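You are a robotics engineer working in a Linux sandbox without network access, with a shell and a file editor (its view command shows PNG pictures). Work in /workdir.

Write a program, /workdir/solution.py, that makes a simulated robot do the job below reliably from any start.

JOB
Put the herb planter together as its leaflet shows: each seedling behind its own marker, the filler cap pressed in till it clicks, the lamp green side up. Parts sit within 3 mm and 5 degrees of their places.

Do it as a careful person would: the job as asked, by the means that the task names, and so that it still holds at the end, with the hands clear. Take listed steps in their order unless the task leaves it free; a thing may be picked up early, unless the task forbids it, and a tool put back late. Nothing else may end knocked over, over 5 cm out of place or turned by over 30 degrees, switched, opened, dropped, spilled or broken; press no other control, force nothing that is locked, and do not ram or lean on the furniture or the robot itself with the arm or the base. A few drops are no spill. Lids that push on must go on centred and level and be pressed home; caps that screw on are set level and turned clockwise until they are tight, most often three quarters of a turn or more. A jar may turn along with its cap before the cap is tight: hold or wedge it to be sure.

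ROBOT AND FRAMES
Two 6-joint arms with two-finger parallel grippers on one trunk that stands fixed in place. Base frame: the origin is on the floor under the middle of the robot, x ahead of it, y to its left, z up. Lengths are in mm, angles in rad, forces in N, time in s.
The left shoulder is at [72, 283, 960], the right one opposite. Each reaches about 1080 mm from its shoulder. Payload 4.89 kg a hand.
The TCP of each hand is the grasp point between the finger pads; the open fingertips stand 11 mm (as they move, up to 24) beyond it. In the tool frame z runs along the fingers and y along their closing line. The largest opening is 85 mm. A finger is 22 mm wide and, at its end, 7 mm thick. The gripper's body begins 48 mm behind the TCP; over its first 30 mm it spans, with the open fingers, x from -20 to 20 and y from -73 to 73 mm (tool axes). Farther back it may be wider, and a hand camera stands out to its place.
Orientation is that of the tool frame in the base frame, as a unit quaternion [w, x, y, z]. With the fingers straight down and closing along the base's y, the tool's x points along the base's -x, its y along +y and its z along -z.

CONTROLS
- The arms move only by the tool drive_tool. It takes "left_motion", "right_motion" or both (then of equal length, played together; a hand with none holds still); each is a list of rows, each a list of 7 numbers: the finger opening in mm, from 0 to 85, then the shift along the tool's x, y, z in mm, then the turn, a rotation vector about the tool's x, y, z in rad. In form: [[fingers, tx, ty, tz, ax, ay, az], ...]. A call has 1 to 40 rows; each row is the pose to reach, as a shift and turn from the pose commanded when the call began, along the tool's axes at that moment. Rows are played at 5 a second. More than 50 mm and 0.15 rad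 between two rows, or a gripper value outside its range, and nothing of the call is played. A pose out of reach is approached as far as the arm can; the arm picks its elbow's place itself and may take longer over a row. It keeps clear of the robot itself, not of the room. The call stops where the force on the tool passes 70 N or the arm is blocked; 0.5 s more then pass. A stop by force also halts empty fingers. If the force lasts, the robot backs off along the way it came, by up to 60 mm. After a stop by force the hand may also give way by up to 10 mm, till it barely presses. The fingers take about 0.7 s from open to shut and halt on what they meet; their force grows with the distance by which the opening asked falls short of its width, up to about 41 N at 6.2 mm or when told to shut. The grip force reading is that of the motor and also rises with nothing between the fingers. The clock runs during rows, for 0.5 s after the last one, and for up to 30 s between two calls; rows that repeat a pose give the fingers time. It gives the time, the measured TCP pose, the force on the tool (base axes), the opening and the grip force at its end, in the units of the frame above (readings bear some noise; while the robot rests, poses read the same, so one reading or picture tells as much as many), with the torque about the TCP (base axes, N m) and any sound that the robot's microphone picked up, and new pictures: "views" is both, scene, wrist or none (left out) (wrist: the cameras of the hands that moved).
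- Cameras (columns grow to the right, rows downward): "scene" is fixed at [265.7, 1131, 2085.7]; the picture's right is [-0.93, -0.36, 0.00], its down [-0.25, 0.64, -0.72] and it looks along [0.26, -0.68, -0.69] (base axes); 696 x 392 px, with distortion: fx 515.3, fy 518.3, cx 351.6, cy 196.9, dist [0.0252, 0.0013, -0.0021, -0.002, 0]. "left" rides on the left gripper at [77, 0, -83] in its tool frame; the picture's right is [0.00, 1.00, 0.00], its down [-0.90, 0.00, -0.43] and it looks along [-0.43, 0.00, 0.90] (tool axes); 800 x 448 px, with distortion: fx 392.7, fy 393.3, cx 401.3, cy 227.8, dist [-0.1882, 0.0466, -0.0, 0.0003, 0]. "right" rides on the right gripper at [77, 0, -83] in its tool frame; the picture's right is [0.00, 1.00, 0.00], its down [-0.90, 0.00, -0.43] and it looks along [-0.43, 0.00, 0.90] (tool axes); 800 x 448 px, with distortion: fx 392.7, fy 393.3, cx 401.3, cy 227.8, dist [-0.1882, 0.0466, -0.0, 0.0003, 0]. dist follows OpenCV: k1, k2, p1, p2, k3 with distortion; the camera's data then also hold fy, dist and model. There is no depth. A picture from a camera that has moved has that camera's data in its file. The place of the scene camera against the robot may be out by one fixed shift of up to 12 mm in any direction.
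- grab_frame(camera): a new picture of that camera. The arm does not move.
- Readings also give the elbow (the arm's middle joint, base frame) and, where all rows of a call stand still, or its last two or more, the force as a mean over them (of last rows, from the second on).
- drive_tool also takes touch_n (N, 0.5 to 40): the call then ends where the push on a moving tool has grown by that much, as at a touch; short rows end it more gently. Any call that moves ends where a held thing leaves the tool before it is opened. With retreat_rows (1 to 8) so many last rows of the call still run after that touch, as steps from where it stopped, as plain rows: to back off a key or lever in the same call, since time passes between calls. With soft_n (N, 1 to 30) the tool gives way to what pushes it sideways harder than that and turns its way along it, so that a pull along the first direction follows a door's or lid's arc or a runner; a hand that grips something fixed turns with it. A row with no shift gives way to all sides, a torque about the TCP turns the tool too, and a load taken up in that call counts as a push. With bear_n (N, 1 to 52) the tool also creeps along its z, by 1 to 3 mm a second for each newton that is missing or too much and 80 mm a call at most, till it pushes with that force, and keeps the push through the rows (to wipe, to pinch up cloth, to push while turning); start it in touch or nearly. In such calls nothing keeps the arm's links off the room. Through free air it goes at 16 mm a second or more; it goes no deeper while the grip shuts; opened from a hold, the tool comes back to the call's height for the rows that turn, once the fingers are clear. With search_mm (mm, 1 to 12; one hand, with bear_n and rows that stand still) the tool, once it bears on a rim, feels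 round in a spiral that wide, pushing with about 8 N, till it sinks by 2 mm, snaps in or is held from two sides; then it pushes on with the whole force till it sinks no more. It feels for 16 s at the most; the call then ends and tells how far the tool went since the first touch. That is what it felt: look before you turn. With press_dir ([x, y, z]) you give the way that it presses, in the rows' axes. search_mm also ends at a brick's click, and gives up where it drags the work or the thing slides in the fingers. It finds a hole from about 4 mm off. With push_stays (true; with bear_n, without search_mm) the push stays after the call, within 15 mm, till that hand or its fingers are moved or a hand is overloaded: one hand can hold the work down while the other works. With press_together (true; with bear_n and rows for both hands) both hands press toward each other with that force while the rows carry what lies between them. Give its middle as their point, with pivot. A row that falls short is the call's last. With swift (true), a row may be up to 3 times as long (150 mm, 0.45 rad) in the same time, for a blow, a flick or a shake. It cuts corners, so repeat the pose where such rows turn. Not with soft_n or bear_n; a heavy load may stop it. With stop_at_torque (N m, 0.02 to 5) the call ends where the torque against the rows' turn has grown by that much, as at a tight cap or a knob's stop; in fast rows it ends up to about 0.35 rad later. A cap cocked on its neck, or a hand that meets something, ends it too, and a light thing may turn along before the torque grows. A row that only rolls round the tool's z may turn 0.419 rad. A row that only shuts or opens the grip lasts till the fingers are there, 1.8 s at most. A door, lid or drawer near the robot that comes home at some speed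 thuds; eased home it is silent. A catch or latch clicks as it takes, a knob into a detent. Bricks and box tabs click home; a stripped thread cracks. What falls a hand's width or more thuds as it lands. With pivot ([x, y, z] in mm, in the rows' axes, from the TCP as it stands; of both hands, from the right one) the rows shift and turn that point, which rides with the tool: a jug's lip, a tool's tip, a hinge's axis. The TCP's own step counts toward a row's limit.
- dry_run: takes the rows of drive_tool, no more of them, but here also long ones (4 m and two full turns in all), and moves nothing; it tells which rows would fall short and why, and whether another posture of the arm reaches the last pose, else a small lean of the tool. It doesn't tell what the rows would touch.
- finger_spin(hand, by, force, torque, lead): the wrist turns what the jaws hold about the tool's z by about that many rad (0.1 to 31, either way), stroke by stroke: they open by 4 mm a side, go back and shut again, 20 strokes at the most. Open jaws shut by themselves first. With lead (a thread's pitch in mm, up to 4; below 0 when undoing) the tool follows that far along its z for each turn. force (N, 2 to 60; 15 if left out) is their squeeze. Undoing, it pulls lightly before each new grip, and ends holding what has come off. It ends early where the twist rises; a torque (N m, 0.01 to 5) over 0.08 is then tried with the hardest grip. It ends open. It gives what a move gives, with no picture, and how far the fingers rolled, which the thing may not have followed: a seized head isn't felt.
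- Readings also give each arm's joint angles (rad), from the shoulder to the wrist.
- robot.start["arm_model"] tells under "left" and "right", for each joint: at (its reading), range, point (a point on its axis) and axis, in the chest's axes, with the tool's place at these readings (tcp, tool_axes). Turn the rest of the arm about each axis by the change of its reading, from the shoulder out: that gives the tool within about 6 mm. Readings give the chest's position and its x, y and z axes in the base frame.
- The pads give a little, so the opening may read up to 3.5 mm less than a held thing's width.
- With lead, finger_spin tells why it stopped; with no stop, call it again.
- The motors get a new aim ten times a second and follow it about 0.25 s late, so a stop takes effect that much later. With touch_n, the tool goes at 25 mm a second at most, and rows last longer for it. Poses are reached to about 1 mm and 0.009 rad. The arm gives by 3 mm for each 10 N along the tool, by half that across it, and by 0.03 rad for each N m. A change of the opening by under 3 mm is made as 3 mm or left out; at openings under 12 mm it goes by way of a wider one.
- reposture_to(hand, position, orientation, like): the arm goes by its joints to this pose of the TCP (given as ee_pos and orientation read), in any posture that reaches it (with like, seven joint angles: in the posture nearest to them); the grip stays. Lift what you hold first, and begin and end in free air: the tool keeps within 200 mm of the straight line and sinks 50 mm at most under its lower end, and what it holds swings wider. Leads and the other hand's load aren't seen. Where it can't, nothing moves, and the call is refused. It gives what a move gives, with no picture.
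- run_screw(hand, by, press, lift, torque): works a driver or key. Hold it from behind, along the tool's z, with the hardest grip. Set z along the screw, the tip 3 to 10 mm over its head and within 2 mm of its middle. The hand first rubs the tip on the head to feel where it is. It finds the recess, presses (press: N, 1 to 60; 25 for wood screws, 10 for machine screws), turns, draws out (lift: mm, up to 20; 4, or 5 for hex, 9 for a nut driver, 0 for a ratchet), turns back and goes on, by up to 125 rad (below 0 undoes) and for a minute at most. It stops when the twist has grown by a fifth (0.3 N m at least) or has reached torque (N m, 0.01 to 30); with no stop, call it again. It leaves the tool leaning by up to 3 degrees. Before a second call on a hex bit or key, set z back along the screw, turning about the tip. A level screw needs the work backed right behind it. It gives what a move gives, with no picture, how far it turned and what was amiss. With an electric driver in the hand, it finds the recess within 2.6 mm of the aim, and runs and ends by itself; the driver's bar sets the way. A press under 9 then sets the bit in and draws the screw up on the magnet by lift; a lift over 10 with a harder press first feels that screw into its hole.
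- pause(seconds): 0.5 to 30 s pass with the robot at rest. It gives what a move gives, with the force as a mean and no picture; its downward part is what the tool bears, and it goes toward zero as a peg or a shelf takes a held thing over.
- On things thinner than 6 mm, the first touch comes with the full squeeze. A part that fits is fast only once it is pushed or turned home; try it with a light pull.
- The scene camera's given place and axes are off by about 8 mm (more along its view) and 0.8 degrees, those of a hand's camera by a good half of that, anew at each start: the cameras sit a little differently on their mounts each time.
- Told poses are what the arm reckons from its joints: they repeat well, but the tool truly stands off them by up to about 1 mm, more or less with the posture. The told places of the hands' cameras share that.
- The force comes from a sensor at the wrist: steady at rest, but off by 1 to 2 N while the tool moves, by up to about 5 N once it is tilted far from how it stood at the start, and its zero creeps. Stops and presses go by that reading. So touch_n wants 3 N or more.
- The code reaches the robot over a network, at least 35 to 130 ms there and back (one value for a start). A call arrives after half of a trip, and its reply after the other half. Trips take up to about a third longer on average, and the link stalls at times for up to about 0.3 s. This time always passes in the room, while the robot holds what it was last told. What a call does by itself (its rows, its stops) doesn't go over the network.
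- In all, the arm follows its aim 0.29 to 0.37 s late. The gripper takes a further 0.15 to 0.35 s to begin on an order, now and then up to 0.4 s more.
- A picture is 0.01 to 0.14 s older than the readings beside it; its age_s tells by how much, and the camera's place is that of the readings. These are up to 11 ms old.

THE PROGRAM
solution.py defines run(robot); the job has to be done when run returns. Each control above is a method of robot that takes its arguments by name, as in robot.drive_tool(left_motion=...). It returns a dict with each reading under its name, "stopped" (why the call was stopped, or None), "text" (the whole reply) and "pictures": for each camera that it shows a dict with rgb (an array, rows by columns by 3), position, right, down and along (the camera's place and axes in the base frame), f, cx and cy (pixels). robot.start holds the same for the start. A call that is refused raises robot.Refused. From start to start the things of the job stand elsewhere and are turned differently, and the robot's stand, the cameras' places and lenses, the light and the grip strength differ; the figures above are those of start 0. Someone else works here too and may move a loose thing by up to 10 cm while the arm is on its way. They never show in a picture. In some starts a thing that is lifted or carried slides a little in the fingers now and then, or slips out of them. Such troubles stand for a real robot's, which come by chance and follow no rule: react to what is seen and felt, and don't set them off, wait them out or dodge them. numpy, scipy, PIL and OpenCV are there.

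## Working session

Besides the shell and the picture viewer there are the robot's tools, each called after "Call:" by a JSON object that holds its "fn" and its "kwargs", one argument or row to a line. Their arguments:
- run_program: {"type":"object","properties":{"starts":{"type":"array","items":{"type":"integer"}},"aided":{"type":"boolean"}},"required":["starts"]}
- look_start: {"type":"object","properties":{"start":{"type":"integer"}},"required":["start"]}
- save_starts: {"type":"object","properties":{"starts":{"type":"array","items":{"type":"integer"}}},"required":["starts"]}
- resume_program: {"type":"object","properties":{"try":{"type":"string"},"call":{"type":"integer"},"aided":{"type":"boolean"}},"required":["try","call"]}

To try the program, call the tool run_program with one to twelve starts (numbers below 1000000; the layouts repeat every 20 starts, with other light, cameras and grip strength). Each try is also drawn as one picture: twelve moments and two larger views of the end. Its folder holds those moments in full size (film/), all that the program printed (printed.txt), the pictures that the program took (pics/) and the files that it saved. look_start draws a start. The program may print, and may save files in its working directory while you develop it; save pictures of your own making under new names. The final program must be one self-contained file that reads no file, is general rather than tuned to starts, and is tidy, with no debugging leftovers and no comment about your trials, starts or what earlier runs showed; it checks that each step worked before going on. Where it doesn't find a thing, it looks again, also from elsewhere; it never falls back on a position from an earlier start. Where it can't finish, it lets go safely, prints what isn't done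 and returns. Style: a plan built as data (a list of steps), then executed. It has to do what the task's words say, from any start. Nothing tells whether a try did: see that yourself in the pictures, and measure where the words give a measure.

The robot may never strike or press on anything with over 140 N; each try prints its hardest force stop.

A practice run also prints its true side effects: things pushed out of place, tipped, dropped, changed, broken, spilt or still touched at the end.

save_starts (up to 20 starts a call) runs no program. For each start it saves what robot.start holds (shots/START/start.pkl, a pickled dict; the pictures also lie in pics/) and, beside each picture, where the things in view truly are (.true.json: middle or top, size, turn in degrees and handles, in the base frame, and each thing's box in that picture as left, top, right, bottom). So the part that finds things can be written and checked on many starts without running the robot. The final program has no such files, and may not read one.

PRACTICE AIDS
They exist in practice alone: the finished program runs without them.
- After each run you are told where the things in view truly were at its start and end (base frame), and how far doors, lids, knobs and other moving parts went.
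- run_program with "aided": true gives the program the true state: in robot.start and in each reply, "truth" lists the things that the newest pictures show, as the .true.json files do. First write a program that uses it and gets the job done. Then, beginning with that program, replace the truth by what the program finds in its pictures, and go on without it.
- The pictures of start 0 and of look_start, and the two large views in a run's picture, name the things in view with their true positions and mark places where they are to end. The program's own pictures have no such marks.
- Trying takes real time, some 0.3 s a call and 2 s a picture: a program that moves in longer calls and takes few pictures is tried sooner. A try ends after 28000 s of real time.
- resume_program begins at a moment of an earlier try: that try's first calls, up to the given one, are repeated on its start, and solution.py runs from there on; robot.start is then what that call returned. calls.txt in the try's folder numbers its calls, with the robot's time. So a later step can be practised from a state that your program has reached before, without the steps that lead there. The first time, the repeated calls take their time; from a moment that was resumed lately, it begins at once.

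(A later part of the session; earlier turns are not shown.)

```bash
cd /workdir; cat dev/hooks.py; cat build.sh; cat dev/mock.py; cat dev/mocks.sh; ls runs | tail -30
```

```text
# ======== dev hooks
import pickle, time, base64, builtins, traceback
np.set_printoptions(precision=2, suppress=True, linewidth=200)
_trace = open(globals().get('TRACE', 'trace.txt'), 'w'); _t0 = time.process_time()
_SAVE = not globals().get('MOCK')
_views = []; _state = {'calls': 0, 't': 0}
def trace(*a):
    builtins.print('%6.1f %4.0f' % (time.process_time() - _t0, _state['t']), *a, file=_trace); _trace.flush()
def print(*a):
    trace('PRINT', *a); builtins.print(*a)
_vi = View.__init__
def _view_init(self, picture, arm):
    _vi(self, picture, arm); self.n = len(_views); _views.append(1)
    if _SAVE:
        picture = dict(picture); picture['rgb'] = cv2.imencode('.png', np.ascontiguousarray(picture['rgb']))[1]
        rec = dict(picture=picture, side=arm.side, at=arm.at, width=arm.width, mount=arm.mount, balance=arm.balance, truth=_state.get('last'),
                   things=[(t.kind, t.at) for t in _state['bench'].things], load=(arm.load.kind, arm.hold) if arm.load else None)
        pickle.dump(rec, open('view%03d.pkl' % self.n, 'wb'))
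    trace('view', self.n, arm.side, arm.at[:3, 3], 'call', _state['calls'])
View.__init__ = _view_init
_fit = fit; _fits = []
def fit(views, kind, guess, freedom, things=(), reach=3.0, frame=None, calibrate=False):
    f = _fit(views, kind, guess, freedom, things, reach, frame, calibrate)
    _fits.append(dict(views=[v.n for v in views], kind=kind, guess=guess, freedom=freedom, things=[(t.kind, t.at) for t in things], reach=reach, frame=frame, at=f.at, mount=views[0].arm.mount))
    if (good(f) or not _state.get('searching')) and freedom != SLID:
        trace('  fit#%d' % (len(_fits) - 1), kind, [v.n for v in views], f.at[:3, 3], 'd', f.at[:3, 3] - guess[:3, 3], np.degrees(rotvec(f.at @ inverse(guess))), 'e%.2f c%.2f n%d' % (f.edges, f.colours, f.count), 'HAND' * (freedom == IN_HAND) + 'SLID' * (freedom == SLID))
    return f
class _Spy:
    def __init__(self, robot): self._r = robot; self.start = robot.start; self.Refused = robot.Refused
    def __getattr__(self, name):
        f = getattr(self._r, name)
        def call(**kw):
            o = f(**kw); _state['calls'] += 1; _state['t'] = o.get('time_s', _state['t'])
            if 'truth' in o: _state['last'] = o['truth']
            extra = {k: v for k, v in o.items() if not k.startswith(('left_', 'right_', 'chest', 'stopped in')) and k not in ('pictures', 'truth', 'text', 'time_s') and 'joints allow' not in k and v is not None}
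            opts = {k: v for k, v in kw.items() if 'motion' not in k and k not in ('views', 'press_dir')}
            side = 'left' if 'left_motion' in kw else 'right'
            if name == 'drive_tool' and (extra or opts or np.allclose(np.array(kw[side + '_motion'])[:, 1:], 0, atol=1e-6)):
                trace('  call', _state['calls'], side, opts, o[side + '_ee_pos'], 'F', o[side + '_contact_force'], 'w', kw[side + '_motion'][0][0], o[side + '_grip_width'], o[side + '_finger_force'],
                      {k: 'TOUCH' if touched(str(v)) else str(v)[:260] for k, v in extra.items()} or '')
            return o
        return call
_run = run
def run(robot):
    try:
        _run(_Spy(robot))
    except Exception:
        trace(traceback.format_exc()); raise
    finally:
        trace('end')
        if _SAVE: pickle.dump(_fits, open('fits.pkl', 'wb'))
def _wrap(cls, name, before=None, after=None):
    old = getattr(cls, name)
    def new(self, *a, **k):
        if before: before(self, *a, **k)
        out = old(self, *a, **k)
        if after: after(out, self, *a, **k)
        return out
    setattr(cls, name, new)
def _off(out, self, poses, *a, **k):
    last = poses[-1]
    if not out and 'bear_n' not in k and (apart(last, self.at) > 2 or turned(last, self.at) > 0.9):
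        trace('  OFF call', _state['calls'], self.side, 'aim', last[:3, 3], 'off', self.at[:3, 3] - last[:3, 3], np.degrees(rotvec(self.at @ inverse(last))))
_wrap(Arm, 'drive', after=_off)
_wrap(Bench, 'sightings', lambda *a: _state.update(searching=True), lambda out, self, thing, views, region, effort: (_state.update(searching=False), effort > 1 and trace('  searched', thing.kind, effort, len(out))))
_wrap(Bench, 'calibrate', after=lambda out, self, arm, kind: trace('CAL', arm.side, self.all(kind)[0].at[:3, 3], 'mount', arm.mount[:3, 3], np.degrees(rotvec(arm.mount))))
_wrap(Bench, 'lose', lambda self, thing: trace('LOSE', thing.kind, thing.at[:3, 3]))
_wrap(Job, 'hunt', lambda self, thing: trace('HUNT', thing.kind, thing.at[:3, 3]), lambda out, self, thing: trace('HUNTED', thing.kind, thing.at[:3, 3], thing.at[:3, 2], [t.kind for t in self.missing]))
def _slid(out, self, arm, views):
    if arm.gripped is not _state['gripped']:
        m = arm.gripped @ inverse(_state['gripped']); trace('  SLIDE', arm.load.kind, carry(m, (0, 0, 12)) - (0, 0, 12), np.degrees(rotvec(m)))
_wrap(Hands, 'look_at_load', lambda self, arm, views: _state.update(gripped=arm.gripped), _slid)
_wrap(Hands, 'put_back', lambda self, arm: trace('PUTBACK', arm.load.kind))
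_wrap(Hands, 'detour', after=lambda out, self, thing, *a: trace('DETOUR', thing.kind, out[0].cost, out[1] and (out[1].at[:3, 3], out[1].at[:3, 2])))
_wrap(Hands, 'fetch', lambda self, thing, way, rise: trace('FETCH', thing.kind, thing.at[:3, 3], way.arm.side, 'cost %.1f' % way.cost, way.grip[:4], 'tilt %.0f' % angle(way.tool[:3, 2], -thing.at[:3, 2]), 'slack %.0f roll %.0f' % way.arm.posture(way.tool)[:2]))
_wrap(Hands, 'lower', after=lambda out, self, arm, goal, berth, early: trace('LOWERED', arm.load.kind, 'left %.1f early %.1f' % (out, early), 'side', (arm.at - goal)[:2, 3], 'tool', goal[:3, 2], 'roll %.0f' % arm.posture(goal).roll))
def _dump(job):
    arms = [dict(mount=a.mount, balance=a.balance, calibrated=a.calibrated, opening=a.opening, aim=a.aim, sounds=a.sounds) for a in job.arms]
    every = job.things + job.missing
    things = [({k: v for k, v in vars(t).items() if k != 'shape'}, t in job.things) for t in every]
    done = {s.title: every.index(t) if t else None for s, t in job.done.items()}
    pickle.dump(dict(arms=arms, things=things, table=job.table, region=job.region, done=done), open('state%03d.pkl' % _state['calls'], 'wb'))
def _step(self, step):
    if _SAVE and not any(a.load or a.grip for a in self.arms): _dump(self)
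    trace('STATE', _state['calls'], step.title)
_wrap(Job, 'carry_out', _step)
def _init(out, self, *a):
    _state['bench'] = self
    if 'RESUME' not in globals(): return
    _state['calls'], blob = RESUME
    d = pickle.loads(base64.b64decode(blob)); self.table = d['table']; self.region = d.get('region', WORKSPACE)
    for arm, v in zip(self.arms, d['arms']): vars(arm).update(v)
    every, self.missing = [], []
    for v, known in d['things']:
        t = Thing(v['kind']); vars(t).update(v); every.append(t); (self.things if known else self.missing).append(t)
    self.done = {s: None if d['done'][s.title] is None else every[d['done'][s.title]] for s in PLAN if s.title in d['done']}
_wrap(Job, '__init__', after=_init)
#!/bin/bash
# build.sh [RUN CALL]  dev build, optionally resuming from a saved state
cd /workdir; cat src/*.py dev/hooks.py > solution.py
if [ -n "$1" ]; then echo "RESUME = ($2, '$(base64 -w0 runs/$1/state$(printf %03d $2).pkl)')" >> solution.py; fi
python -c "import ast;ast.parse(open('solution.py').read())"
"""mock.py LAYOUT [seed] [slip=kind] [move=kind] [lean=deg] [yaw=deg]: kinematic stand-in for the robot"""
import sys, glob, json, os
MOCK=True
layout=int(sys.argv[1]); opts=dict(a.split('=') for a in sys.argv[2:])
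TRACE='/tmp/mock_'+'_'.join(sys.argv[1:]).replace(' ','')+'.txt'
exec(compile(''.join(open(f).read() for f in sorted(glob.glob('/workdir/src/*.py'))),'src','exec'),globals())
cv2.setNumThreads(1)
rng=np.random.default_rng(int(opts.get('seed',0)))
NAMES={'planter trough':'trough','water-level float':'float','planter deck':'deck','net cup':'cup','lamp post':'post','grow lamp':'lamp','filler cap':'cap'}
T={}
for f in sorted(glob.glob(f'/workdir/shots/{layout}/pics/*.true.json')):
    for t in json.load(open(f))['things']: T[(t['name'],tuple(t['centre']))]=t
world=[]
for t in T.values():
    k=NAMES.get(t['name'],t['name'])
    if k not in SHAPES: continue
    if t['tilt']>20: at=shift(*t['centre'][:2],750)@SHAPES[k].resting(turn(X,77),float(opts.get('yaw',90)))
    else: at=shift(*t['centre'][:2],t['foot_top_z'][0]+SHAPES[k].height)@turn(Z,t['yaw'])
    world.append(Thing(k,at))
trough=[t for t in world if t.kind=='trough'][0]
world.append(Thing('leaflet',shift(1030,trough.at[1,3],750)@turn(Z,-90)))
def seats(kind):
    return [trough.at@shift(z=10*(s.base=='deck'))@shift(*s.seat) for s in PLAN if isinstance(s,Insert) and s.kind==kind]
def support(t):
    """height by which it is over what carries it"""
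    for s in seats(t.kind):
        if np.hypot(*(t.at-s)[:2,3])<4 and t.at[2,2]>0.98: return t.at[2,3]-s[2,3]
    if t.home is not None and np.hypot(*(t.at-t.home)[:2,3])<4 and angle(t.at[:3,2],t.home[:3,2])<5: return t.at[2,3]-t.home[2,3]
    return t.skin[:,2].min()-750
for t in world: t.home=t.at
def scatter(t,centre,radius,lean):
    for _ in range(500):
        xy=centre[:2]+rng.uniform(-radius,radius,2)
        at=shift(*xy,750)@t.shape.resting(turn(X,lean),rng.uniform(0,360) if t.shape.skin[:,0].max()<100 else np.degrees(np.arctan2(t.at[1,0],t.at[0,0]))+rng.uniform(-10,10))
        skin=carry(at,t.shape.skin)
        if skin[:,0].min()>610 and all(o.distance(skin,10).min()>3 for o in world if o is not t): t.at=t.home=at; print('MOCK put',t.kind,at[:3,3],at[:3,2]); return
        radius+=0.2
def fit(views,kind,guess,freedom,things=(),reach=3.0,frame=None,calibrate=False):
    shape=SHAPES[kind]; count=0
    if np.allclose(views[0].tool,np.eye(4)):
        tool=views[0].arm.at; S=np.diag([1,np.linalg.norm(guess[1,:3]),1,1]); g=inverse(S)@guess
        vs=[copy(v) for v in views]
        for v in vs: v.tool=tool
        f=_mockfit(vs,kind,tool@g,freedom,things,reach)
        return f._replace(at=inverse(tool)@f.at@inverse(g)@guess)
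    for v in views:
        e=placed_edges(v,shape,guess); count+=e[3]@v.shows(e[0],[Thing(kind,guess),*things])
    g=Thing(kind,guess)
    for t in world:
        if t.kind==kind and np.linalg.norm(t.middle-g.middle)<2*reach+2:
            at=nearest(shape,t.at,guess)
            if turned(at,guess)<16: return Fit(shift(*rng.normal(0,0.15,3))@at,0.9*count/(count+3),0.9,count,np.eye(4))
    return Fit(guess,0.2,0.1 if shape.patches else 0.7,count,np.eye(4))
_mockfit=fit
def search(views,shape,stances,low,high,step,most=8):
    out=[]
    for t in world:
        if t.shape is shape and (t.middle[:2]>low).all() and (t.middle[:2]<high).all() and any(v.covers(t.skin) for v in views):
            for s in stances:
                m=Thing(t.kind,s).middle
                if abs(m[2]-t.middle[2])<7 and turned(nearest(shape,t.at,s),s)<11: out.append(shift(*(t.middle-m)[:2])@s); break
    return out
class Robot:
    class Refused(Exception): pass
    def __init__(s):
        s.at={'left':shift(684,340,1060)@DOWN,'right':shift(531,-178,1096)@DOWN}; s.w={'left':85.,'right':85.}; s.held={'left':None,'right':None}; s.t=0; s.hits=set(); s.lifted=0
        s.start=s.reply()
    def reply(s,side=None,stopped=None,**k):
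        o=dict(stopped=stopped,time_s=s.t,pictures={},**k)
        for a,at in s.at.items():
            x,y,z,w=Rotation.from_matrix(at[:3,:3]).as_quat()
            o.update({a+'_orientation':[w,x,y,z],a+'_ee_pos':at[:3,3].round(1),a+'_grip_width':s.w[a],a+'_contact_force':0,a+'_finger_force':0})
        if side:
            e=s.at[side]@LENS
            o['pictures'][side]=dict(rgb=np.full((448,800,3),128,np.uint8),f=392.7,fy=393.3,cx=401.3,cy=227.8,dist=[-0.1882,0.0466,0,0,0],right=e[:3,0],down=e[:3,1],along=e[:3,2])
        return o
    def grab_frame(s,camera): return s.reply(camera)
    def drive_tool(s,views='none',touch_n=None,bear_n=None,search_mm=None,press_dir=None,**m):
        (key,rows),=m.items(); side=key.split('_')[0]; base=s.at[side]; stopped=None; extra={}
        arm=[a for a in _state['bench'].arms if a.side==side][0]
        assert 1<=len(rows)<=40
        poses=[base]+[base@shift(*r[1:4])@twist(r[4:]) for r in rows]
        for a,b in zip(poses,poses[1:]):
            if apart(a,b)>50 or np.radians(turned(a,b))>0.15: raise s.Refused('row too long %.1f %.1f'%(apart(a,b),turned(a,b)))
        ask=rows[0][0]
        if s.held[side] and ask>s.w[side]+1:
            t=s.held[side][0]; s.held[side]=None; h=support(t); t.at=shift(z=-h)@t.at; t.home=t.at
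            if h>13: print('MOCK let fall',t.kind,h)
        if not s.held[side]:
            w=ask
            if ask<s.w[side]-3 and arm.grip:
                for t in world:
                    pts=box_points((-11,0,fingertip(ask)-30),(11,0,fingertip(ask)),1.5); ys=np.arange(0,s.w[side]/2,0.25)
                    if t.distance(carry(base,pts),50).min()>45: continue
                    if t.kind=='deck' and arm.grip.width in (51,29): s.held[side]=(t,inverse(base)@t.at); w=arm.grip.width; s.lifted=0; break
                    out=[[y for y in ys if t.distance(carry(base,pts+sg*y*Y),3,opaque=True).min()<0.1] for sg in (-1,1)]
                    if all(out) and out[0][-1]+out[1][-1]>ask:
                        w_=out[0][-1]+out[1][-1]; t.at=shift(*base[:3,1]*(out[1][-1]-out[0][-1])/-2)@t.at
                        s.held[side]=(t,inverse(base)@t.at); w=ask+0.6 if 'seedling' in t.kind else min(w_,max(ask+3,w_-5)) if t.kind=='cup' else w_; s.lifted=0; break
            s.w[side]=w
        for p in poses[1:]:
            s.t+=0.2; was=s.at[side]; s.at[side]=p
            if arm.posture(p).slack<-1: print('MOCK out of reach',side,p[:3,3],arm.posture(p).slack)
            if s.held[side]:
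                t,h=s.held[side]; t.at=p@h; s.lifted+=apart(was,p)
                if support(t)<-0.2 and touch_n:
                    s.at[side]=shift(z=-support(t))@p; t.at=s.at[side]@h; stopped='changed as was asked'; break
                if opts.get('slip') and opts['slip'] in t.kind and s.lifted>float(opts.get('after',90)):
                    opts.pop('slip'); s.held[side]=None; s.w[side]=ask
                    scatter(t,t.middle,40,float(opts.get('lean',(t.shape.lies or [0])[0]))); stopped='stopped: the held thing left the tool'; break
            elif opts.get('move') and 'STATE' in open(TRACE).read() and (tgt:=_state.get('target')) and opts['move'] in tgt.kind:
                t=min((t for t in world if t.kind==opts.get('what',tgt.kind)),key=lambda t:apart(t.at,tgt.at)); opts.pop('move'); scatter(t,t.middle,70,0 if 0 in t.shape.stands or not t.shape.lies else t.shape.lies[0])
            hand=carry(p,np.vstack(hand_points(round(s.w[side]))))
            cap=[t for t in world if t.kind=='cap'][0]
            if touch_n and s.w[side]==0 and cap.distance(hand).min()<0: stopped='changed as was asked'; break
            load=s.held[side][0] if s.held[side] else None
            for t in world:
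                if t is load or t.kind=='cap' and s.w[side]==0: continue
                d=min(t.distance(hand).min(),t.distance(arm.posture(p).bones,70).min()-55)
                if load and not any(np.hypot(*(load.at-q)[:2,3])<4 for q in seats(load.kind)+[load.home]): d=min(d,t.distance(load.skin).min())
                if d<-0.5 and (t.kind,load and load.kind) not in s.hits and not (t.kind=='deck' and arm.grip and arm.grip.width in (51,29)) and not (arm.grip and t.distance(carry(p,[[0,0,15]]))[0]<12):
                    s.hits.add((t.kind,load and load.kind)); print('MOCK hit',side,t.kind,load and load.kind,'%.1f'%d,p[:3,3])
        if bear_n and s.w[side]==0 and bear_n>25: extra['heard']='snap'
        s.t+=0.5
        return s.reply(side if views!='none' else None,stopped,**extra)
exec(compile(open('/workdir/dev/hooks.py').read(),'hooks','exec'),globals())
_wrap(Hands,'fetch',lambda self,thing,*a:_state.update(target=thing))
r=Robot(); run(r)
bad=[t.kind for t in world if seats(t.kind) and not any(sits(t.shape,t.at,s) for s in seats(t.kind))]
builtins.print('==',sys.argv[1:],'BAD' if bad else 'ok',bad,'robot %.0f s cpu %.0f s calls %d views %d'%(r.t,time.process_time()-_t0,_state['calls'],len(_views)))
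#!/bin/bash
# mocks.sh "args" "args" ...
export OMP_NUM_THREADS=1 OPENBLAS_NUM_THREADS=1
printf '%s\n' "$@" | xargs -P2 -I{} sh -c 'python /workdir/dev/mock.py {} 2>&1 | grep -v "planter is done" | uniq -c | cut -c1-220 | tail -${N:-12}'
020_start59
020_start6
021_start100
021_start101
021_start102
021_start103
021_start104
021_start105
021_start109
021_start111
021_start112
021_start113
021_start116
021_start119
022_start100
022_start101
022_start102
022_start119
023_start119
024_start119
025_start119
026_start119
027_start119
028_start119
029_start201
029_start202
029_start204
029_start209
029_start213
029_start216
```

```bash
cd /workdir; ls runs/029_start216; grep -v '^view\|^searched' runs/029_start216/trace.txt | cut -c1-220 | sed -n 1,200p
```

```text
calls.txt
film
film.png
fits.pkl
pics
printed.txt
solution.py
state000.pkl
state030.pkl
state050.pkl
state085.pkl
state099.pkl
state113.pkl
state127.pkl
state141.pkl
state155.pkl
state169.pkl
state183.pkl
state197.pkl
state211.pkl
trace.txt
view000.pkl
view001.pkl
view002.pkl
view003.pkl
view004.pkl
view005.pkl
view006.pkl
view007.pkl
view008.pkl
view009.pkl
view010.pkl
view011.pkl
view012.pkl
view013.pkl
view014.pkl
view015.pkl
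view016.pkl
view017.pkl
view018.pkl
view019.pkl
view020.pkl
view021.pkl
view022.pkl
view023.pkl
view024.pkl
view025.pkl
view026.pkl
view027.pkl
view028.pkl
view029.pkl
view030.pkl
view031.pkl
view032.pkl
view033.pkl
view034.pkl
view035.pkl
view036.pkl
view037.pkl
view038.pkl
view039.pkl
view040.pkl
view041.pkl
view042.pkl
view043.pkl
view044.pkl
view045.pkl
view046.pkl
view047.pkl
view048.pkl
view049.pkl
view050.pkl
view051.pkl
view052.pkl
view053.pkl
view054.pkl
view055.pkl
view056.pkl
view057.pkl
view058.pkl
view059.pkl
view060.pkl
view061.pkl
view062.pkl
view063.pkl
view064.pkl
view065.pkl
view066.pkl
view067.pkl
view068.pkl
view069.pkl
view070.pkl
view071.pkl
view072.pkl
view073.pkl
view074.pkl
view075.pkl
view076.pkl
view077.pkl
view078.pkl
view079.pkl
view080.pkl
view081.pkl
view082.pkl
view083.pkl
view084.pkl
view085.pkl
view086.pkl
view087.pkl
view088.pkl
view089.pkl
view090.pkl
view091.pkl
view092.pkl
view093.pkl
view094.pkl
view095.pkl
view096.pkl
view097.pkl
view098.pkl
view099.pkl
view100.pkl
view101.pkl
view102.pkl
view103.pkl
view104.pkl
view105.pkl
view106.pkl
view107.pkl
view108.pkl
view109.pkl
view110.pkl
view111.pkl
view112.pkl
view113.pkl
view114.pkl
view115.pkl
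view116.pkl
view117.pkl
view118.pkl
view119.pkl
view120.pkl
view121.pkl
view122.pkl
view123.pkl
view124.pkl
view125.pkl
view126.pkl
view127.pkl
view128.pkl
view129.pkl
view130.pkl
view131.pkl
view132.pkl
view133.pkl
view134.pkl
view135.pkl
view136.pkl
view137.pkl
view138.pkl
view139.pkl
view140.pkl
view141.pkl
view142.pkl
view143.pkl
view144.pkl
view145.pkl
view146.pkl
view147.pkl
view148.pkl
view149.pkl
view150.pkl
view151.pkl
view152.pkl
view153.pkl
view154.pkl
view155.pkl
view156.pkl
view157.pkl
view158.pkl
view159.pkl
view160.pkl
view161.pkl
   0.1    0 STATE 0 find the parts
   0.1    1   call 1 right {} [618.9, -226.0, 1095.3] F [0.0, -0.2, -0.2] w 85.0 85.1 0.0 
   0.1    8 view 0 right [ 610.1 -459.9 1004.6] call 3
   0.2   11 view 1 right [ 609.3 -239.7 1005. ] call 4
   0.3   14 view 2 right [ 609.7  -20.3 1004.5] call 5
   4.1   14   fit#0 deck [0, 1, 2] [ 798.23 -208.8   780.4 ] d [-1.77  0.2   0.4 ] [ 0.03 -0.17 -0.18] e0.96 c0.93 n610 
   4.2   14   fit#2 deck [0, 1, 2] [ 722.5  -208.87  780.35] d [-0.5   0.13  0.35] [-0.03 -0.12 -0.22] e0.56 c0.86 n630 
   4.4   14   fit#5 deck [0, 1, 2] [ 868.78 -214.15  780.39] d [-1.22  1.85  0.39] [ 0.03 -0.06  4.04] e0.58 c0.75 n559 
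   4.6   23 view 3 right [ 708.3   21.3 1004.6] call 6
   4.7   31 view 4 right [ 802.2 -209.7 1005.1] call 7
   4.7   38 view 5 right [ 761.2 -453.3 1004.9] call 8
   5.0   38   fit#8 deck [0, 1, 2, 3, 4, 5] [ 789.99 -207.72  780.58] d [-8.24  1.08  0.18] [-0.11  0.19  0.01] e0.92 c0.96 n1240 
   5.1   38   fit#9 deck [0, 1, 2, 3, 4, 5] [ 789.98 -207.73  780.58] d [-0.01 -0.01  0.  ] [ 0. -0.  0.] e0.92 c0.96 n1240 
   5.1   38 CAL right [ 789.98 -207.73  780.58] mount [ 0.28 -3.96  0.63] [ 0.42  0.33 -0.  ]
   5.1   40   call 9 left {} [499.6, 499.3, 1099.7] F [0.6, -0.3, -0.2] w 85.0 85.1 0.1 
   5.2   50 view 6 left [ 610.1  460.4 1005.7] call 11
   5.3   53 view 7 left [ 609.5  240.  1005.3] call 12
   5.3   56 view 8 left [ 609.7   20.3 1005.3] call 13
   8.3   56   fit#10 trough [6, 7, 8] [780.59  50.54 825.35] d [ 1.59  0.54 -0.23] [-0.02  0.04 -0.04] e0.95 c0.99 n279 
   8.4   56   fit#11 trough [6, 7, 8] [780.58  45.24 825.36] d [ 1.58  2.24 -0.22] [-0.06  0.04 -0.08] e0.57 c0.99 n304 
   8.8   66 view 9 left [ 792.5  232.4 1002.3] call 14
   8.9   73 view 10 left [747.4  70.8 999.5] call 15
   8.9   81 view 11 left [ 679.2 -101.  1002.7] call 16
   9.2   81   fit#18 trough [6, 7, 8, 9, 10, 11] [789.83  49.78 824.39] d [ 9.24 -0.76 -0.96] [-0.02  0.04  0.02] e0.93 c0.99 n611 
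   9.3   81   fit#19 trough [6, 7, 8, 9, 10, 11] [789.83  49.78 824.37] d [ 0.    0.   -0.02] [0. 0. 0.] e0.93 c0.99 n611 
   9.3   81 CAL left [789.83  49.78 824.37] mount [-2.23  4.29  2.06] [0.05 0.68 0.06]
  17.5   81   fit#22 leaflet [3, 5, 7, 9, 10, 11] [1019.78   71.55  750.13] d [-4.22  1.77  0.15] [-0.42 -0.22 -0.17] e0.58 c1.00 n185 
  18.6   81   fit#28 float [0, 1, 2, 3, 4, 5] [ 820.29 -372.29  863.93] d [-0.71  1.93 -0.05] [-0.26  0.39  0.  ] e0.83 c0.97 n447 
  20.7   81   fit#30 cup [6, 7, 8, 10, 11] [674.44 329.88 813.11] d [ 0.44 -0.12  0.14] [0.28 0.09 0.  ] e0.66 c0.97 n388 
  20.8   81   fit#31 cup [6, 7, 8, 10, 11] [749.48 329.93 812.77] d [ 0.48 -0.07 -0.21] [0.15 0.08 0.  ] e0.73 c0.88 n435 
  21.5   81   fit#37 sage seedling [6, 7, 8, 9, 10, 11] [674.66 254.8  825.17] d [ 0.66 -0.2  -0.81] [-0.04  0.24  0.  ] e0.68 c0.98 n330 
  22.0   81   fit#38 dill seedling [6, 7, 8, 9, 10, 11] [749.93 254.72 824.68] d [ 0.93 -0.28 -1.29] [0.6  0.59 0.  ] e0.68 c1.00 n333 
  22.4   81   fit#39 mint seedling [6, 7, 8, 9, 10, 11] [824.71 254.91 824.78] d [ 0.71 -0.09 -1.19] [-0.04  0.48  0.  ] e0.76 c0.84 n336 
  22.9   81   fit#41 sage marker [6, 7, 8, 10] [674.73 410.16 809.91] d [ 0.73 -0.84 -0.06] [-0.09  0.5  -0.7 ] e0.77 c0.99 n204 
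  23.5   81   fit#42 dill marker [6, 7, 8, 10] [750.19 410.07 809.1 ] d [ 1.19 -0.93 -0.87] [ 0.05  0.56 -0.33] e0.84 c0.82 n245 
  24.2   81   fit#44 mint marker [6, 7, 8, 10] [824.89 410.21 809.09] d [ 0.89 -0.79 -0.89] [-0.15 -0.01 -0.09] e0.67 c0.88 n241 
  24.5   81   fit#46 cap [0, 1, 4, 5] [ 903.99 -369.65  778.35] d [-1.01  1.57  1.37] [-0.04 -0.13  0.  ] e0.72 c0.75 n149 
  25.3   81   fit#47 post [0, 1, 2, 3, 4, 5] [ 734.52 -372.88  957.64] d [ 0.52 -1.66  0.66] [ 0.17 -0.13  0.  ] e0.63 c0.70 n481 
  25.4   81   fit#48 post [0, 1, 2, 3, 4, 5] [ 666.47 -371.51  956.34] d [ 1.47 -0.29 -0.64] [-0.19  0.69  0.  ] e0.59 c0.70 n393 
  28.1   81   fit#63 lamp [0, 1, 2, 3, 4, 5] [ 789.63 -319.54  786.88] d [-3.37  2.68  0.91] [-0.07  0.02 -0.16] e0.91 c0.77 n1239 
  28.3   81   fit#64 lamp [0, 1, 2, 3, 4, 5] [ 808.98 -319.57  786.92] d [ 1.98 -4.35  0.95] [-0.14  0.   -8.96] e0.75 c0.73 n1232 
  35.6   81   searched cup 2 0
  44.2   81   fit#78 cup [6, 7, 8, 10, 11] [674.41 329.87 813.17] d [-1.09 -1.63  0.19] [ 0.31 -0.05  0.  ] e0.66 c0.98 n384 
  44.4   81   fit#80 cup [6, 7, 8, 10, 11] [749.44 329.93 812.74] d [ 1.94 -1.57 -0.23] [ 0.06 -0.05  0.  ] e0.75 c0.87 n405 
  44.7   81   searched cup 2 2
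  44.8  120 view 12 right [ 667.7 -509.8 1003.4] call 18
  44.9  123 view 13 right [ 668.  -289.7 1003.7] call 19
  45.0  126 view 14 right [ 668.3  -70.  1002.9] call 20
  45.1  132 view 15 right [ 830.6 -149.4 1003.2] call 21
  45.2  134 view 16 right [ 830.3 -369.2 1003.4] call 22
  45.3  137 view 17 right [ 830.  -588.7 1003.3] call 23
  45.4  145 view 18 left [ 667.8  509.9 1003. ] call 25
  45.5  148 view 19 left [ 667.9  290.1 1003.7] call 26
  45.6  151 view 20 left [ 668.2   69.2 1003.7] call 27
  45.7  156 view 21 left [ 831.   149.3 1003.3] call 28
  45.8  159 view 22 left [ 829.8  369.3 1003.3] call 29
  45.9  162 view 23 left [ 830.4  588.9 1003.6] call 30
  48.5  162   fit#90 cup [18, 19, 20, 22, 23] [749.55 329.58 812.81] d [ 0.55 -0.42 -0.17] [-0.37 -0.03  0.  ] e0.82 c0.94 n266 
  48.6  162   fit#91 cup [18, 21, 22, 23] [1018.58  383.59  804.95] d [-0.42 -0.41 -0.03] [ 0.11 -0.01  0.  ] e0.87 c0.79 n282 
  48.7  162   fit#92 cup [18, 19, 20, 23] [674.7  329.5  812.82] d [ 0.7  -0.5  -0.16] [0.21 0.35 0.  ] e0.72 c0.96 n266 
  49.0  162 STATE 30 float into its tube
  49.3  162 FETCH float [ 820.29 -372.29  863.93] right cost 4.9 ((0, 0, -16), 0, 12, 10) tilt 10 slack 181 roll -40
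  49.4  175 view 24 right [ 810.6 -362.2  931. ] call 32
  49.5  175   fit#98 float [24] [ 818.8  -372.07  864.45] d [-1.49  0.22  0.52] [0. 0. 0.] e0.91 c0.96 n73 
  49.5  180   call 34 right {'touch_n': 5} [817.6, -370.1, 862.8] F [-0.2, 0.0, 0.1] w 32.0 31.9 0.1 
  49.5  181   call 35 right {} [817.5, -370.1, 863.0] F [-0.3, -0.1, 0.2] w 32.0 31.9 0.0 
  49.6  181 view 25 right [ 817.5 -370.1  863. ] call 35
  49.6  181   fit#99 float [24, 25] [ 818.59 -371.61  864.86] d [-0.22  0.46  0.41] [ 0.    0.01 -0.  ] e0.91 c0.99 n148 
  49.6  184   call 37 right {} [816.5, -369.4, 863.2] F [-0.1, 0.2, -0.1] w 0.0 12.2 37.0 
  49.7  186 view 26 right [ 816.3 -369.6  912.7] call 38
  49.7  186   fit#100 float [26] [-3.02 -0.59 -0.99] d [ 0.26 -0.59  0.12] [ 0.08 -0.28 -0.01] e0.85 c0.69 n70 HAND
  49.9  193 view 27 right [755.6 168.6 922.6] call 39
  50.0  194 view 28 right [755.6 168.6 908.7] call 40
  50.1  194   fit#101 float [27, 28] [-3.29 -1.57 -1.37] d [-0.02 -1.57 -0.26] [-0.27 -0.31  0.05] e0.89 c0.80 n155 HAND
  50.1  194   fit#102 trough [27, 28] [790.95  48.2  825.33] d [ 1.12 -1.58  0.96] [ 0.01 -0.08 -0.15] e0.90 c0.98 n129 
  50.1  197   call 42 right {'touch_n': 5} [756.0, 168.7, 899.1] F [-0.3, -0.3, 0.3] w 0.0 12.2 36.9 
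  50.1  203   call 46 right {'touch_n': 5} [755.7, 167.8, 888.6] F [-0.1, -0.6, 0.1] w 0.0 12.2 36.7 
  50.2  205   call 47 right {'touch_n': 5} [755.8, 167.9, 865.3] F [0.0, -0.3, 0.6] w 0.0 12.2 36.8 
  50.2  208   call 48 right {'touch_n': 5} [756.1, 167.9, 861.0] F [0.0, -0.1, 1.3] w 0.0 12.2 36.6 {'stopped': 'TOUCH'}
  50.2  208 LOWERED float left 1.6 early 0.0 side [ 0.23 -0.23] tool [ 0.15  0.08 -0.99] roll -2
  50.2  210   call 49 right {} [756.1, 167.9, 861.0] F [0.0, 0.0, 0.4] w 32.0 32.3 0.1 
  50.2  212 view 29 right [746.  162.3 930.2] call 50
  50.3  212   fit#103 float [29] [760.02 168.67 861.2 ] d [ 0.76  0.38 -0.11] [-0.64  0.3  -0.  ] e0.81 c0.96 n50 
  50.3  212 STATE 50 deck onto the trough
  50.4  217 view 30 right [ 731.1  107.5 1001.1] call 51
  50.5  223 view 31 right [ 752.3   25.6 1000.2] call 52
  50.6  229 view 32 right [ 798.4  -35.5 1001.5] call 53
  50.7  229   fit#104 trough [30, 31, 32] [791.3   48.01 825.59] d [ 0.35 -0.19  0.25] [-0.08  0.01  0.05] e0.65 c0.97 n357 
  50.7  229 FETCH deck [ 789.98 -207.73  780.58] right cost 8.5 ((0, -34.4, -4), 0, 51, 4.5) tilt 0 slack 173 roll -4
  50.8  237 view 33 right [ 789.6 -242.4  862.7] call 54
  50.9  237   fit#105 deck [33] [ 790.25 -207.17  780.8 ] d [0.26 0.56 0.22] [0.   0.02 0.06] e0.94 c0.79 n151 
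  50.9  242   call 56 right {'touch_n': 5} [790.4, -241.5, 793.6] F [-0.2, -0.2, 0.0] w 62.0 62.3 0.1 
  50.9  243   call 57 right {} [790.4, -241.5, 793.5] F [-0.1, -0.3, 0.5] w 62.0 62.3 0.0 
  50.9  243 view 34 right [ 790.4 -241.5  793.5] call 57
  51.0  243   fit#106 deck [33, 34] [ 790.29 -207.16  780.71] d [ 0.05  0.01 -0.1 ] [-0.    0.   -0.01] e0.96 c0.87 n232 
  51.0  245   call 58 right {} [790.1, -241.7, 793.6] F [0.2, -0.2, 0.0] w 0.0 50.9 36.7 
  51.1  246 view 35 right [ 790.1 -241.7  849.3] call 59
  51.1  246   fit#107 deck [35] [-0.11 33.07 12.89] d [-0.3  -1.33  0.09] [-0.01 -0.07  0.23] e0.92 c0.97 n76 HAND
  51.2  253 view 36 right [758.5  48.1 918.6] call 60
  51.3  254 view 37 right [758.4  48.2 904.5] call 61
  51.3  254   fit#108 deck [36, 37] [-0.15 34.06 12.62] d [-0.33 -0.34 -0.17] [-0.55 -0.85  0.01] e0.37 c0.71 n153 HAND
  52.5  254   SLIDE deck [-0.31 -1.2   3.94] [ 0.47 -0.17  0.17]
  52.5  254 PRINT deck onto the trough: the deck has slid in the fingers
  52.5  254 view 38 right [758.4  48.2 904.5] call 62
  52.5  254   fit#144 deck [38] [-0.23 33.19 17.  ] d [ 0.   -0.   -0.02] [ 0.02 -0.02  0.02] e0.76 c0.74 n80 HAND
  53.1  254 STATE 62 deck onto the trough
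  53.2  258 view 39 right [758.   48.2 922. ] call 63
  53.2  259 view 40 right [757.6  48.  907.9] call 64
  53.3  259   fit#180 deck [39, 40] [-0.21 33.19 17.02] d [ 0.02 -0.    0.  ] [-0.01  0.    0.  ] e0.78 c0.67 n160 HAND
  54.5  265   call 66 right {'touch_n': 5} [758.1, 48.3, 861.7] F [0.3, -0.5, -1.4] w 0.0 50.9 36.8 
  54.5  270   call 69 right {'touch_n': 5} [757.9, 48.5, 858.0] F [0.0, -0.3, -1.3] w 0.0 50.9 36.7 {'stopped': 'TOUCH'}
  54.5  272   call 70 right {'bear_n': 10} [757.8, 49.0, 854.8] F [-5.1, 1.0, 6.4] w 0.0 50.9 36.6 
  54.5  289   call 71 right {'bear_n': 10, 'search_mm': 3} [751.8, 48.3, 849.7] F [-1.2, -1.0, 8.4] w 0.0 50.9 36.7 {'the right tool went since the first touch': '[-6.2, -0.6, -5.5]'}
  54.5  289 LOWERED deck left -2.6 early 0.0 side [-6.17  0.11] tool [ 0.01  0.   -1.  ] roll -115
  54.5  292   call 72 right {} [751.7, 48.3, 849.6] F [0.0, 0.0, 0.3] w 62.0 62.3 0.0 
  54.6  293   OFF call 73 right aim [752.89  48.59 919.69] off [-0.19 -0.39 -3.79] [-0.08  0.08  0.  ]
  54.6  293 view 41 right [752.7  48.2 915.9] call 73
  54.6  293   fit#216 deck [41] [790.03  49.57 836.94] d [-1.28  1.55  1.35] [-0.22  0.18 -1.29] e0.19 c0.86 n148 
  54.6  293 HUNT deck [791.3   48.02 835.59]
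  54.8  308 view 42 left [ 789.   143.9 1001.3] call 75
  54.9  313 view 43 left [ 773.5   54.1 1003.7] call 76
  55.0  319 view 44 left [ 731.   -27.1 1002.1] call 77
  55.2  319   fit#217 deck [42, 43, 44] [785.59  48.38 834.59] d [-5.71  0.35 -1.  ] [ 0.09  0.05 -0.19] e0.85 c0.93 n581 
  55.3  319   fit#218 trough [42, 43, 44] [790.24  47.99 825.86] d [-1.06 -0.02  0.28] [ 0.01 -0.01 -0.35] e0.47 c0.70 n80 
  55.3  319 LOSE trough [791.3   48.01 825.59]
  55.4  319   fit#219 mint seedling [43, 44] [824.78 255.43 824.15] d [ 0.07  0.52 -0.63] [-0. -0. -0.] e0.72 c0.95 n124 
  63.5  319   searched trough 2 0
  63.5  319   searched trough 3 0
  63.5  319   searched trough 4 0
  63.7  337 view 45 right [ 609.6 -459.9 1004.5] call 79
  63.8  340 view 46 right [ 610.  -239.7 1004.8] call 80
  63.9  342 view 47 right [ 610.   -20.7 1004.4] call 81
  64.0  351 view 48 left [ 609.5  460.3 1004.7] call 83
  64.1  354 view 49 left [ 610.   239.4 1004.2] call 84
  64.2  356 view 50 left [ 609.    20.3 1004.4] call 85
  66.2  356   fit#253 trough [45, 46, 47] [803.55  41.98 825.87] d [-3.45  0.2   0.5 ] [-0.14 -0.02  3.44] e0.92 c0.70 n85 
  66.3  356   fit#254 trough [45, 46, 47] [802.45  56.85 826.71] d [2.45 1.07 1.34] [-0.11  0.02 -0.79] e0.87 c0.70 n75 
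  66.4  356   fit#256 trough [45, 46, 47] [803.65  41.96 825.83] d [-3.35  0.18  0.47] [-0.13  0.01 -0.83] e0.91 c0.70 n86 
  69.3  356   fit#267 trough [48, 49, 50] [798.36  54.79 826.44] d [-1.64 -4.21  1.08] [0.26 0.08 0.03] e0.90 c0.70 n96 
  69.3  356 HUNTED deck [785.59  48.38 834.59] [ 0. -0.  1.] []
  69.3  356 PRINT deck onto the trough: the deck does not sit right
  69.3  356 STATE 85 deck onto the trough
  69.6  368 view 51 left [ 795.8  138.9 1001.6] call 86
  69.7  374 view 52 left [ 785.4   59.2 1001.2] call 87
  69.8  380 view 53 left [ 747.   -12.  1002.5] call 88
  70.0  380   fit#268 trough [51, 52, 53] [797.66  53.49 825.99] d [-0.7  -1.29 -0.46] [-0.04  0.   -0.  ] e0.36 c0.70 n102 
  70.0  380 PRINT deck onto the trough: the trough is not where it was
  70.0  380 HUNT trough [798.36  54.79 826.44]
  70.1  388 view 54 left [ 794.2  167.9 1005.2] call 89
  70.1  394 view 55 left [ 775.5   62.5 1002.2] call 90
  70.2  400 view 56 left [ 728.7  -33.4 1006. ] call 91
  70.4  400   fit#269 deck [54, 55, 56] [785.29  48.36 834.78] d [-0.3  -0.02  0.19] [-0.02  0.01 -0.06] e0.93 c0.95 n588 
  70.5  400   fit#270 mint seedling [54, 55, 56] [824.93 255.68 823.86] d [ 0.15  0.25 -0.29] [-0. -0. -0.] e0.70 c0.95 n124 
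  70.6  400   fit#271 trough [54, 55, 56] [797.24  53.05 825.94] d [-1.13 -1.73 -0.5 ] [-0.04 -0.    0.1 ] e0.26 c0.70 n102 
  70.6  400 LOSE trough [798.36  54.79 826.44]
  78.0  400   searched trough 2 0
  78.0  400   searched trough 3 0
  78.0  400   searched trough 4 0
  78.2  417 view 57 right [ 609.7 -460.6 1004.6] call 93
  78.2  420 view 58 right [ 609.7 -239.4 1004.1] call 94
  78.3  422 view 59 right [ 609.9  -20.3 1004.8] call 95
  78.5  431 view 60 left [ 609.6  460.5 1004.8] call 97
  78.5  434 view 61 left [ 609.6  239.6 1004.8] call 98
  78.6  437 view 62 left [ 609.8   20.  1004.3] call 99
  80.6  437   fit#305 trough [57, 58, 59] [803.13  42.06 825.74] d [-3.87  0.28  0.07] [-0.12 -0.03  3.56] e0.94 c0.70 n82 
  80.7  437   fit#306 trough [57, 58, 59] [801.78  56.85 826.75] d [1.78 1.07 1.08] [-0.06  0.01 -0.73] e0.93 c0.70 n71 
  84.0  437 HUNTED trough [803.13  42.06 825.74] [-0.  0.  1.] []
  84.0  437 STATE 99 deck onto the trough
  84.4  449 view 63 left [ 801.4  125.8 1001.1] call 100
  84.5  454 view 64 left [ 789.7   46.8 1000.7] call 101
  84.6  460 view 65 left [ 751.   -23.7 1001.9] call 102
  84.7  460   fit#320 trough [63, 64, 65] [803.56  41.86 825.67] d [ 0.43 -0.2  -0.08] [0.01 0.   0.1 ] e0.18 c0.31 n103 
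  84.7  460 PRINT deck onto the trough: the trough is not where it was
  84.7  460 HUNT trough [803.13  42.06 825.74]
  84.8  469 view 66 left [ 801.1  154.6 1004.5] call 103
  84.9  475 view 67 left [ 779.8   50.1 1001.8] call 104
  85.0  481 view 68 left [ 732.3  -45.7 1004.6] call 105
  85.2  481   fit#321 deck [66, 67, 68] [785.4  48.4 834.4] d [ 0.11  0.04 -0.38] [-0.03 -0.01  0.01] e0.96 c0.95 n582 
  85.2  481   fit#322 mint seedling [67, 68] [824.92 256.15 823.45] d [-0.01  0.47 -0.41] [ 0. -0. -0.] e0.66 c0.95 n122 
  85.3  481   fit#323 trough [66, 67, 68] [804.57  42.04 826.06] d [ 1.44 -0.02  0.32] [-0.01 -0.    0.04] e0.28 c0.43 n99 
  85.3  481 LOSE trough [803.13  42.06 825.74]
  92.6  481   searched trough 2 0
  92.6  481   searched trough 3 0
  92.6  481   searched trough 4 0
  92.8  497 view 69 right [ 609.5 -459.9 1004.4] call 107
  92.9  500 view 70 right [ 609.2 -240.1 1004.8] call 108
  93.0  503 view 71 right [ 610.   -19.8 1004.5] call 109
  93.1  512 view 72 left [ 609.7  460.1 1004.5] call 111
  93.2  514 view 73 left [ 609.7  240.  1005. ] call 112
  93.3  517 view 74 left [ 609.8   20.2 1004.6] call 113
  95.5  517   fit#357 trough [69, 70, 71] [803.46  41.99 825.73] d [-3.54  0.21  0.34] [-0.13  0.02  3.42] e0.93 c0.70 n86 
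  95.7  517   fit#361 trough [69, 70, 71] [803.41  41.99 825.76] d [-3.59  0.21  0.37] [-0.12  0.02 -0.84] e0.92 c0.70 n87 
  98.9  517   fit#371 trough [72, 73, 74] [798.17  54.97 826.51] d [-1.83 -4.03  1.12] [ 0.29  0.06 -0.  ] e0.90 c0.70 n96 
  98.9  517 HUNTED trough [803.46  41.99 825.73] [0. 0. 1.] []
  98.9  517 STATE 113 deck onto the trough
  99.2  529 view 75 left [ 801.7  126.2 1000.7] call 114
  99.3  535 view 76 left [ 791.    46.1 1000.3] call 115
  99.4  541 view 77 left [ 750.5  -23.5 1001.9] call 116
  99.6  541   fit#372 trough [75, 76, 77] [802.64  41.51 825.69] d [-0.83 -0.48 -0.04] [ 0.01  0.   -0.26] e0.19 c0.25 n103 
  99.6  541 PRINT deck onto the trough: the trough is not where it was
```

```bash
cd /workdir/dev; cat sf.py sv.py lib.py refit.py; python sf.py 029_start216 104 107 108 180; cat ../runs/029_start216/printed.txt | head -30
```

```text
from lib import *
# fit overlays: run fit#[:view,view] ...   (crops around the part)
def overlay(run,f,n,tag,S=400):
    v=view_of(run,n,f['mount']); sh=SHAPES[f['kind']]
    if f['at'][2,3]<300 and abs(f['at'][0,3])<300: v=v.in_tool_frame()
    u=np.clip(v.project(carry(f['at'],sh.skin)),0,[WIDE,HIGH]); c=(u.min(0)+u.max(0))/2; half=max((u.max(0)-u.min(0)).max()/2+10,40); sc=S/2/half
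    M=np.array([[sc,0,S/2-sc*c[0]],[0,sc,S/2-sc*c[1]]])
    im=cv2.warpAffine(v.rgb[:,:,::-1],M,(S,S),flags=cv2.INTER_CUBIC)
    p,nr,tg,w,cl=find_edges(v,sh,f['at'],[Thing(f['kind'],f['at'])]+[Thing(*t) for t in f['things']],2.0)
    miss=dot(v.project(p)-tg,nr)*min(1,apart(v.eye,f['at'])/200)
    for q,m,c_ in zip(v.project(p)@M[:,:2].T+M[:,2],miss,cl):
        cv2.circle(im,(int(q[0]*16),int(q[1]*16)),18,(0,255,0) if abs(m)<0.9 and c_>0.25 else (0,0,255),-1,cv2.LINE_AA,4)
    return label(im,f"{tag} {f['kind']} v{n}")
if __name__=='__main__':
    run=sys.argv[1]; F=fits_of(run); jobs=[]
    for a in sys.argv[2:]:
        k=int(a.split(':')[0]); f=F[k]
        jobs+=[(f,n,f'#{k}') for n in ([int(x) for x in a.split(':')[1].split(',')] if ':' in a else f['views'][-2:])]
    S=400 if len(jobs)>4 else 700
    ims=[overlay(run,*j,S) for j in jobs]
    sheet(ims,min(len(ims),4 if len(ims)>6 else 3 if len(ims)>4 else 2),'sf.png')
from lib import *
# raw views: run n n n
run=sys.argv[1]; ns=[int(a) for a in sys.argv[2:]]
ims=[label(view_of(run,n).rec['picture']['rgb'][:,:,::-1].copy(),n) for n in ns]
if len(ims)>6: ims=[cv2.resize(i,None,fx=0.65,fy=0.65,interpolation=cv2.INTER_AREA) for i in ims]
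sheet(ims,min(len(ims),2 if len(ims)<=6 else 3),'sv.png')
import glob, pickle, time, sys
_src=''.join(open(f).read() for f in sorted(glob.glob('/workdir/src/*.py')))
exec(compile(_src,'src','exec'),globals())
STARTS=(0,4,5,7,8,10,11,12,14,17,18,19)
class FakeArm:
    def __init__(s,side):
        s.side=side; s.width=85; s.camera_offset=np.zeros(3); s.mount=np.eye(4); s.balance=np.ones(3,np.float32)
def load(s):
    L=pickle.load(open(f'/workdir/runs/006_start{s}/log.pkl','rb'))
    arms={k:FakeArm(k) for k in ('left','right')}
    views=[]
    offs={'left':[],'right':[]}
    for o in L:
        side=list(o['pictures'])[0]; a=arms[side]; a.width=o[side+'_grip_width']; a.at=shift(*o[side+'_ee_pos'])
        v=View(o['pictures'][side],a); views.append(v)
    truth={}
    for o in L:
        for t in o['truth']: truth[(t['name'],tuple(t['centre']))]=t
    return arms,views,list(truth.values())
NAMES={'planter trough':'trough','water-level float':'float','planter deck':'deck','net cup':'cup','lamp post':'post','grow lamp':'lamp','filler cap':'cap'}
def true_pose(t):
    k=NAMES.get(t['name'],t['name'])
    if k not in SHAPES: return k,None
    top=t['foot_top_z'][1]
    if 'seedling' in k: top=t['foot_top_z'][0]+68
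    return k,shift(t['centre'][0],t['centre'][1],top)@turn(Z,t['yaw'])
def draw(view,items,img=None,scale=1):
    im=(view.rgb[:,:,::-1].copy() if img is None else img)
    if scale!=1 and img is None: im=cv2.resize(im,None,fx=scale,fy=scale,interpolation=cv2.INTER_CUBIC)
    for shape,at,col in items:
        p=placed_edges(view,shape,at)[0]; it=Thing.__new__(Thing); it.shape=shape; it.at=at
        p=p[view.shows(p,[it])]
        for u in (view.project(p)+0.5)*scale-0.5: cv2.circle(im,(int(round(u[0]*16)),int(round(u[1]*16))),12,col,-1,cv2.LINE_AA,4)
    return im
np.set_printoptions(precision=2,suppress=True,linewidth=200)
def view_of(run,n,mount=None,arms={}):
    r=pickle.load(open(f'/workdir/runs/{run}/view{n:03d}.pkl','rb'))
    if r['picture']['rgb'].ndim<3: r['picture']['rgb']=cv2.imdecode(r['picture']['rgb'],1)
    a=arms.setdefault((run,r['side']),FakeArm(r['side'])); a.at=r['at']; a.width=r['width']; a.mount=r['mount'] if mount is None else mount; a.balance=r['balance']
    v=View(r['picture'],a); v.rec=r; v.n=n
    return v
def fits_of(run): return pickle.load(open(f'/workdir/runs/{run}/fits.pkl','rb'))
def label(im,t):
    cv2.putText(im,str(t),(6,22),0,0.7,(0,0,0),4); cv2.putText(im,str(t),(6,22),0,0.7,(0,255,255),2); return im
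def sheet(ims,cols,path):
    while len(ims)%cols: ims.append(np.zeros_like(ims[0]))
    cv2.imwrite('/workdir/v/'+path,np.vstack([np.hstack(ims[i:i+cols]) for i in range(0,len(ims),cols)]))
from lib import *
import re
# refit.py 'regex of trace lines' runs...: repeats those fits with the current source
pat=sys.argv[1]; D=[]
for run in sys.argv[2:]:
    F=fits_of(run)
    for l in open(f'../runs/{run}/trace.txt'):
        m=re.search(r'fit#(\d+)',l)
        if not m or not re.search(pat,l): continue
        f=F[int(m[1])]; vs=[view_of(run,n,f['mount']) for n in f['views']]
        if 'HAND' in l: vs=[v.in_tool_frame() for v in vs]
        r=fit(vs,f['kind'],f['guess'],f['freedom'],[Thing(*t) for t in f['things']],f['reach'],f['frame'])
        d=np.r_[r.at[:3,3]-f['guess'][:3,3],np.degrees(rotvec(r.at@inverse(f['guess']))),r.edges]; D.append(d)
        print(run[4:],m[0],f['kind'],r.at[:3,3],d,'n%d'%r.count)
print('mean',np.mean(D,axis=0))
deck onto the trough: the deck has slid in the fingers
deck onto the trough: the deck does not sit right
deck onto the trough: the trough is not where it was
deck onto the trough: the trough is not where it was
deck onto the trough: the trough is not where it was
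deck onto the trough: the trough is not where it was
deck onto the trough: the trough is not where it was
deck onto the trough: the trough is not where it was
deck onto the trough: the trough is not where it was
deck onto the trough: the trough is not where it was
deck onto the trough: the trough is not where it was
deck onto the trough: the trough is not where it was
Not done: deck onto the trough; net cup for the mint; net cup for the dill; net cup for the sage; sage seedling; dill seedling; mint seedling; sage marker; dill marker; mint marker; filler cap into its hole; filler cap pressed till it clicks; left post; right post; lamp, green side up; last look at the planter
```

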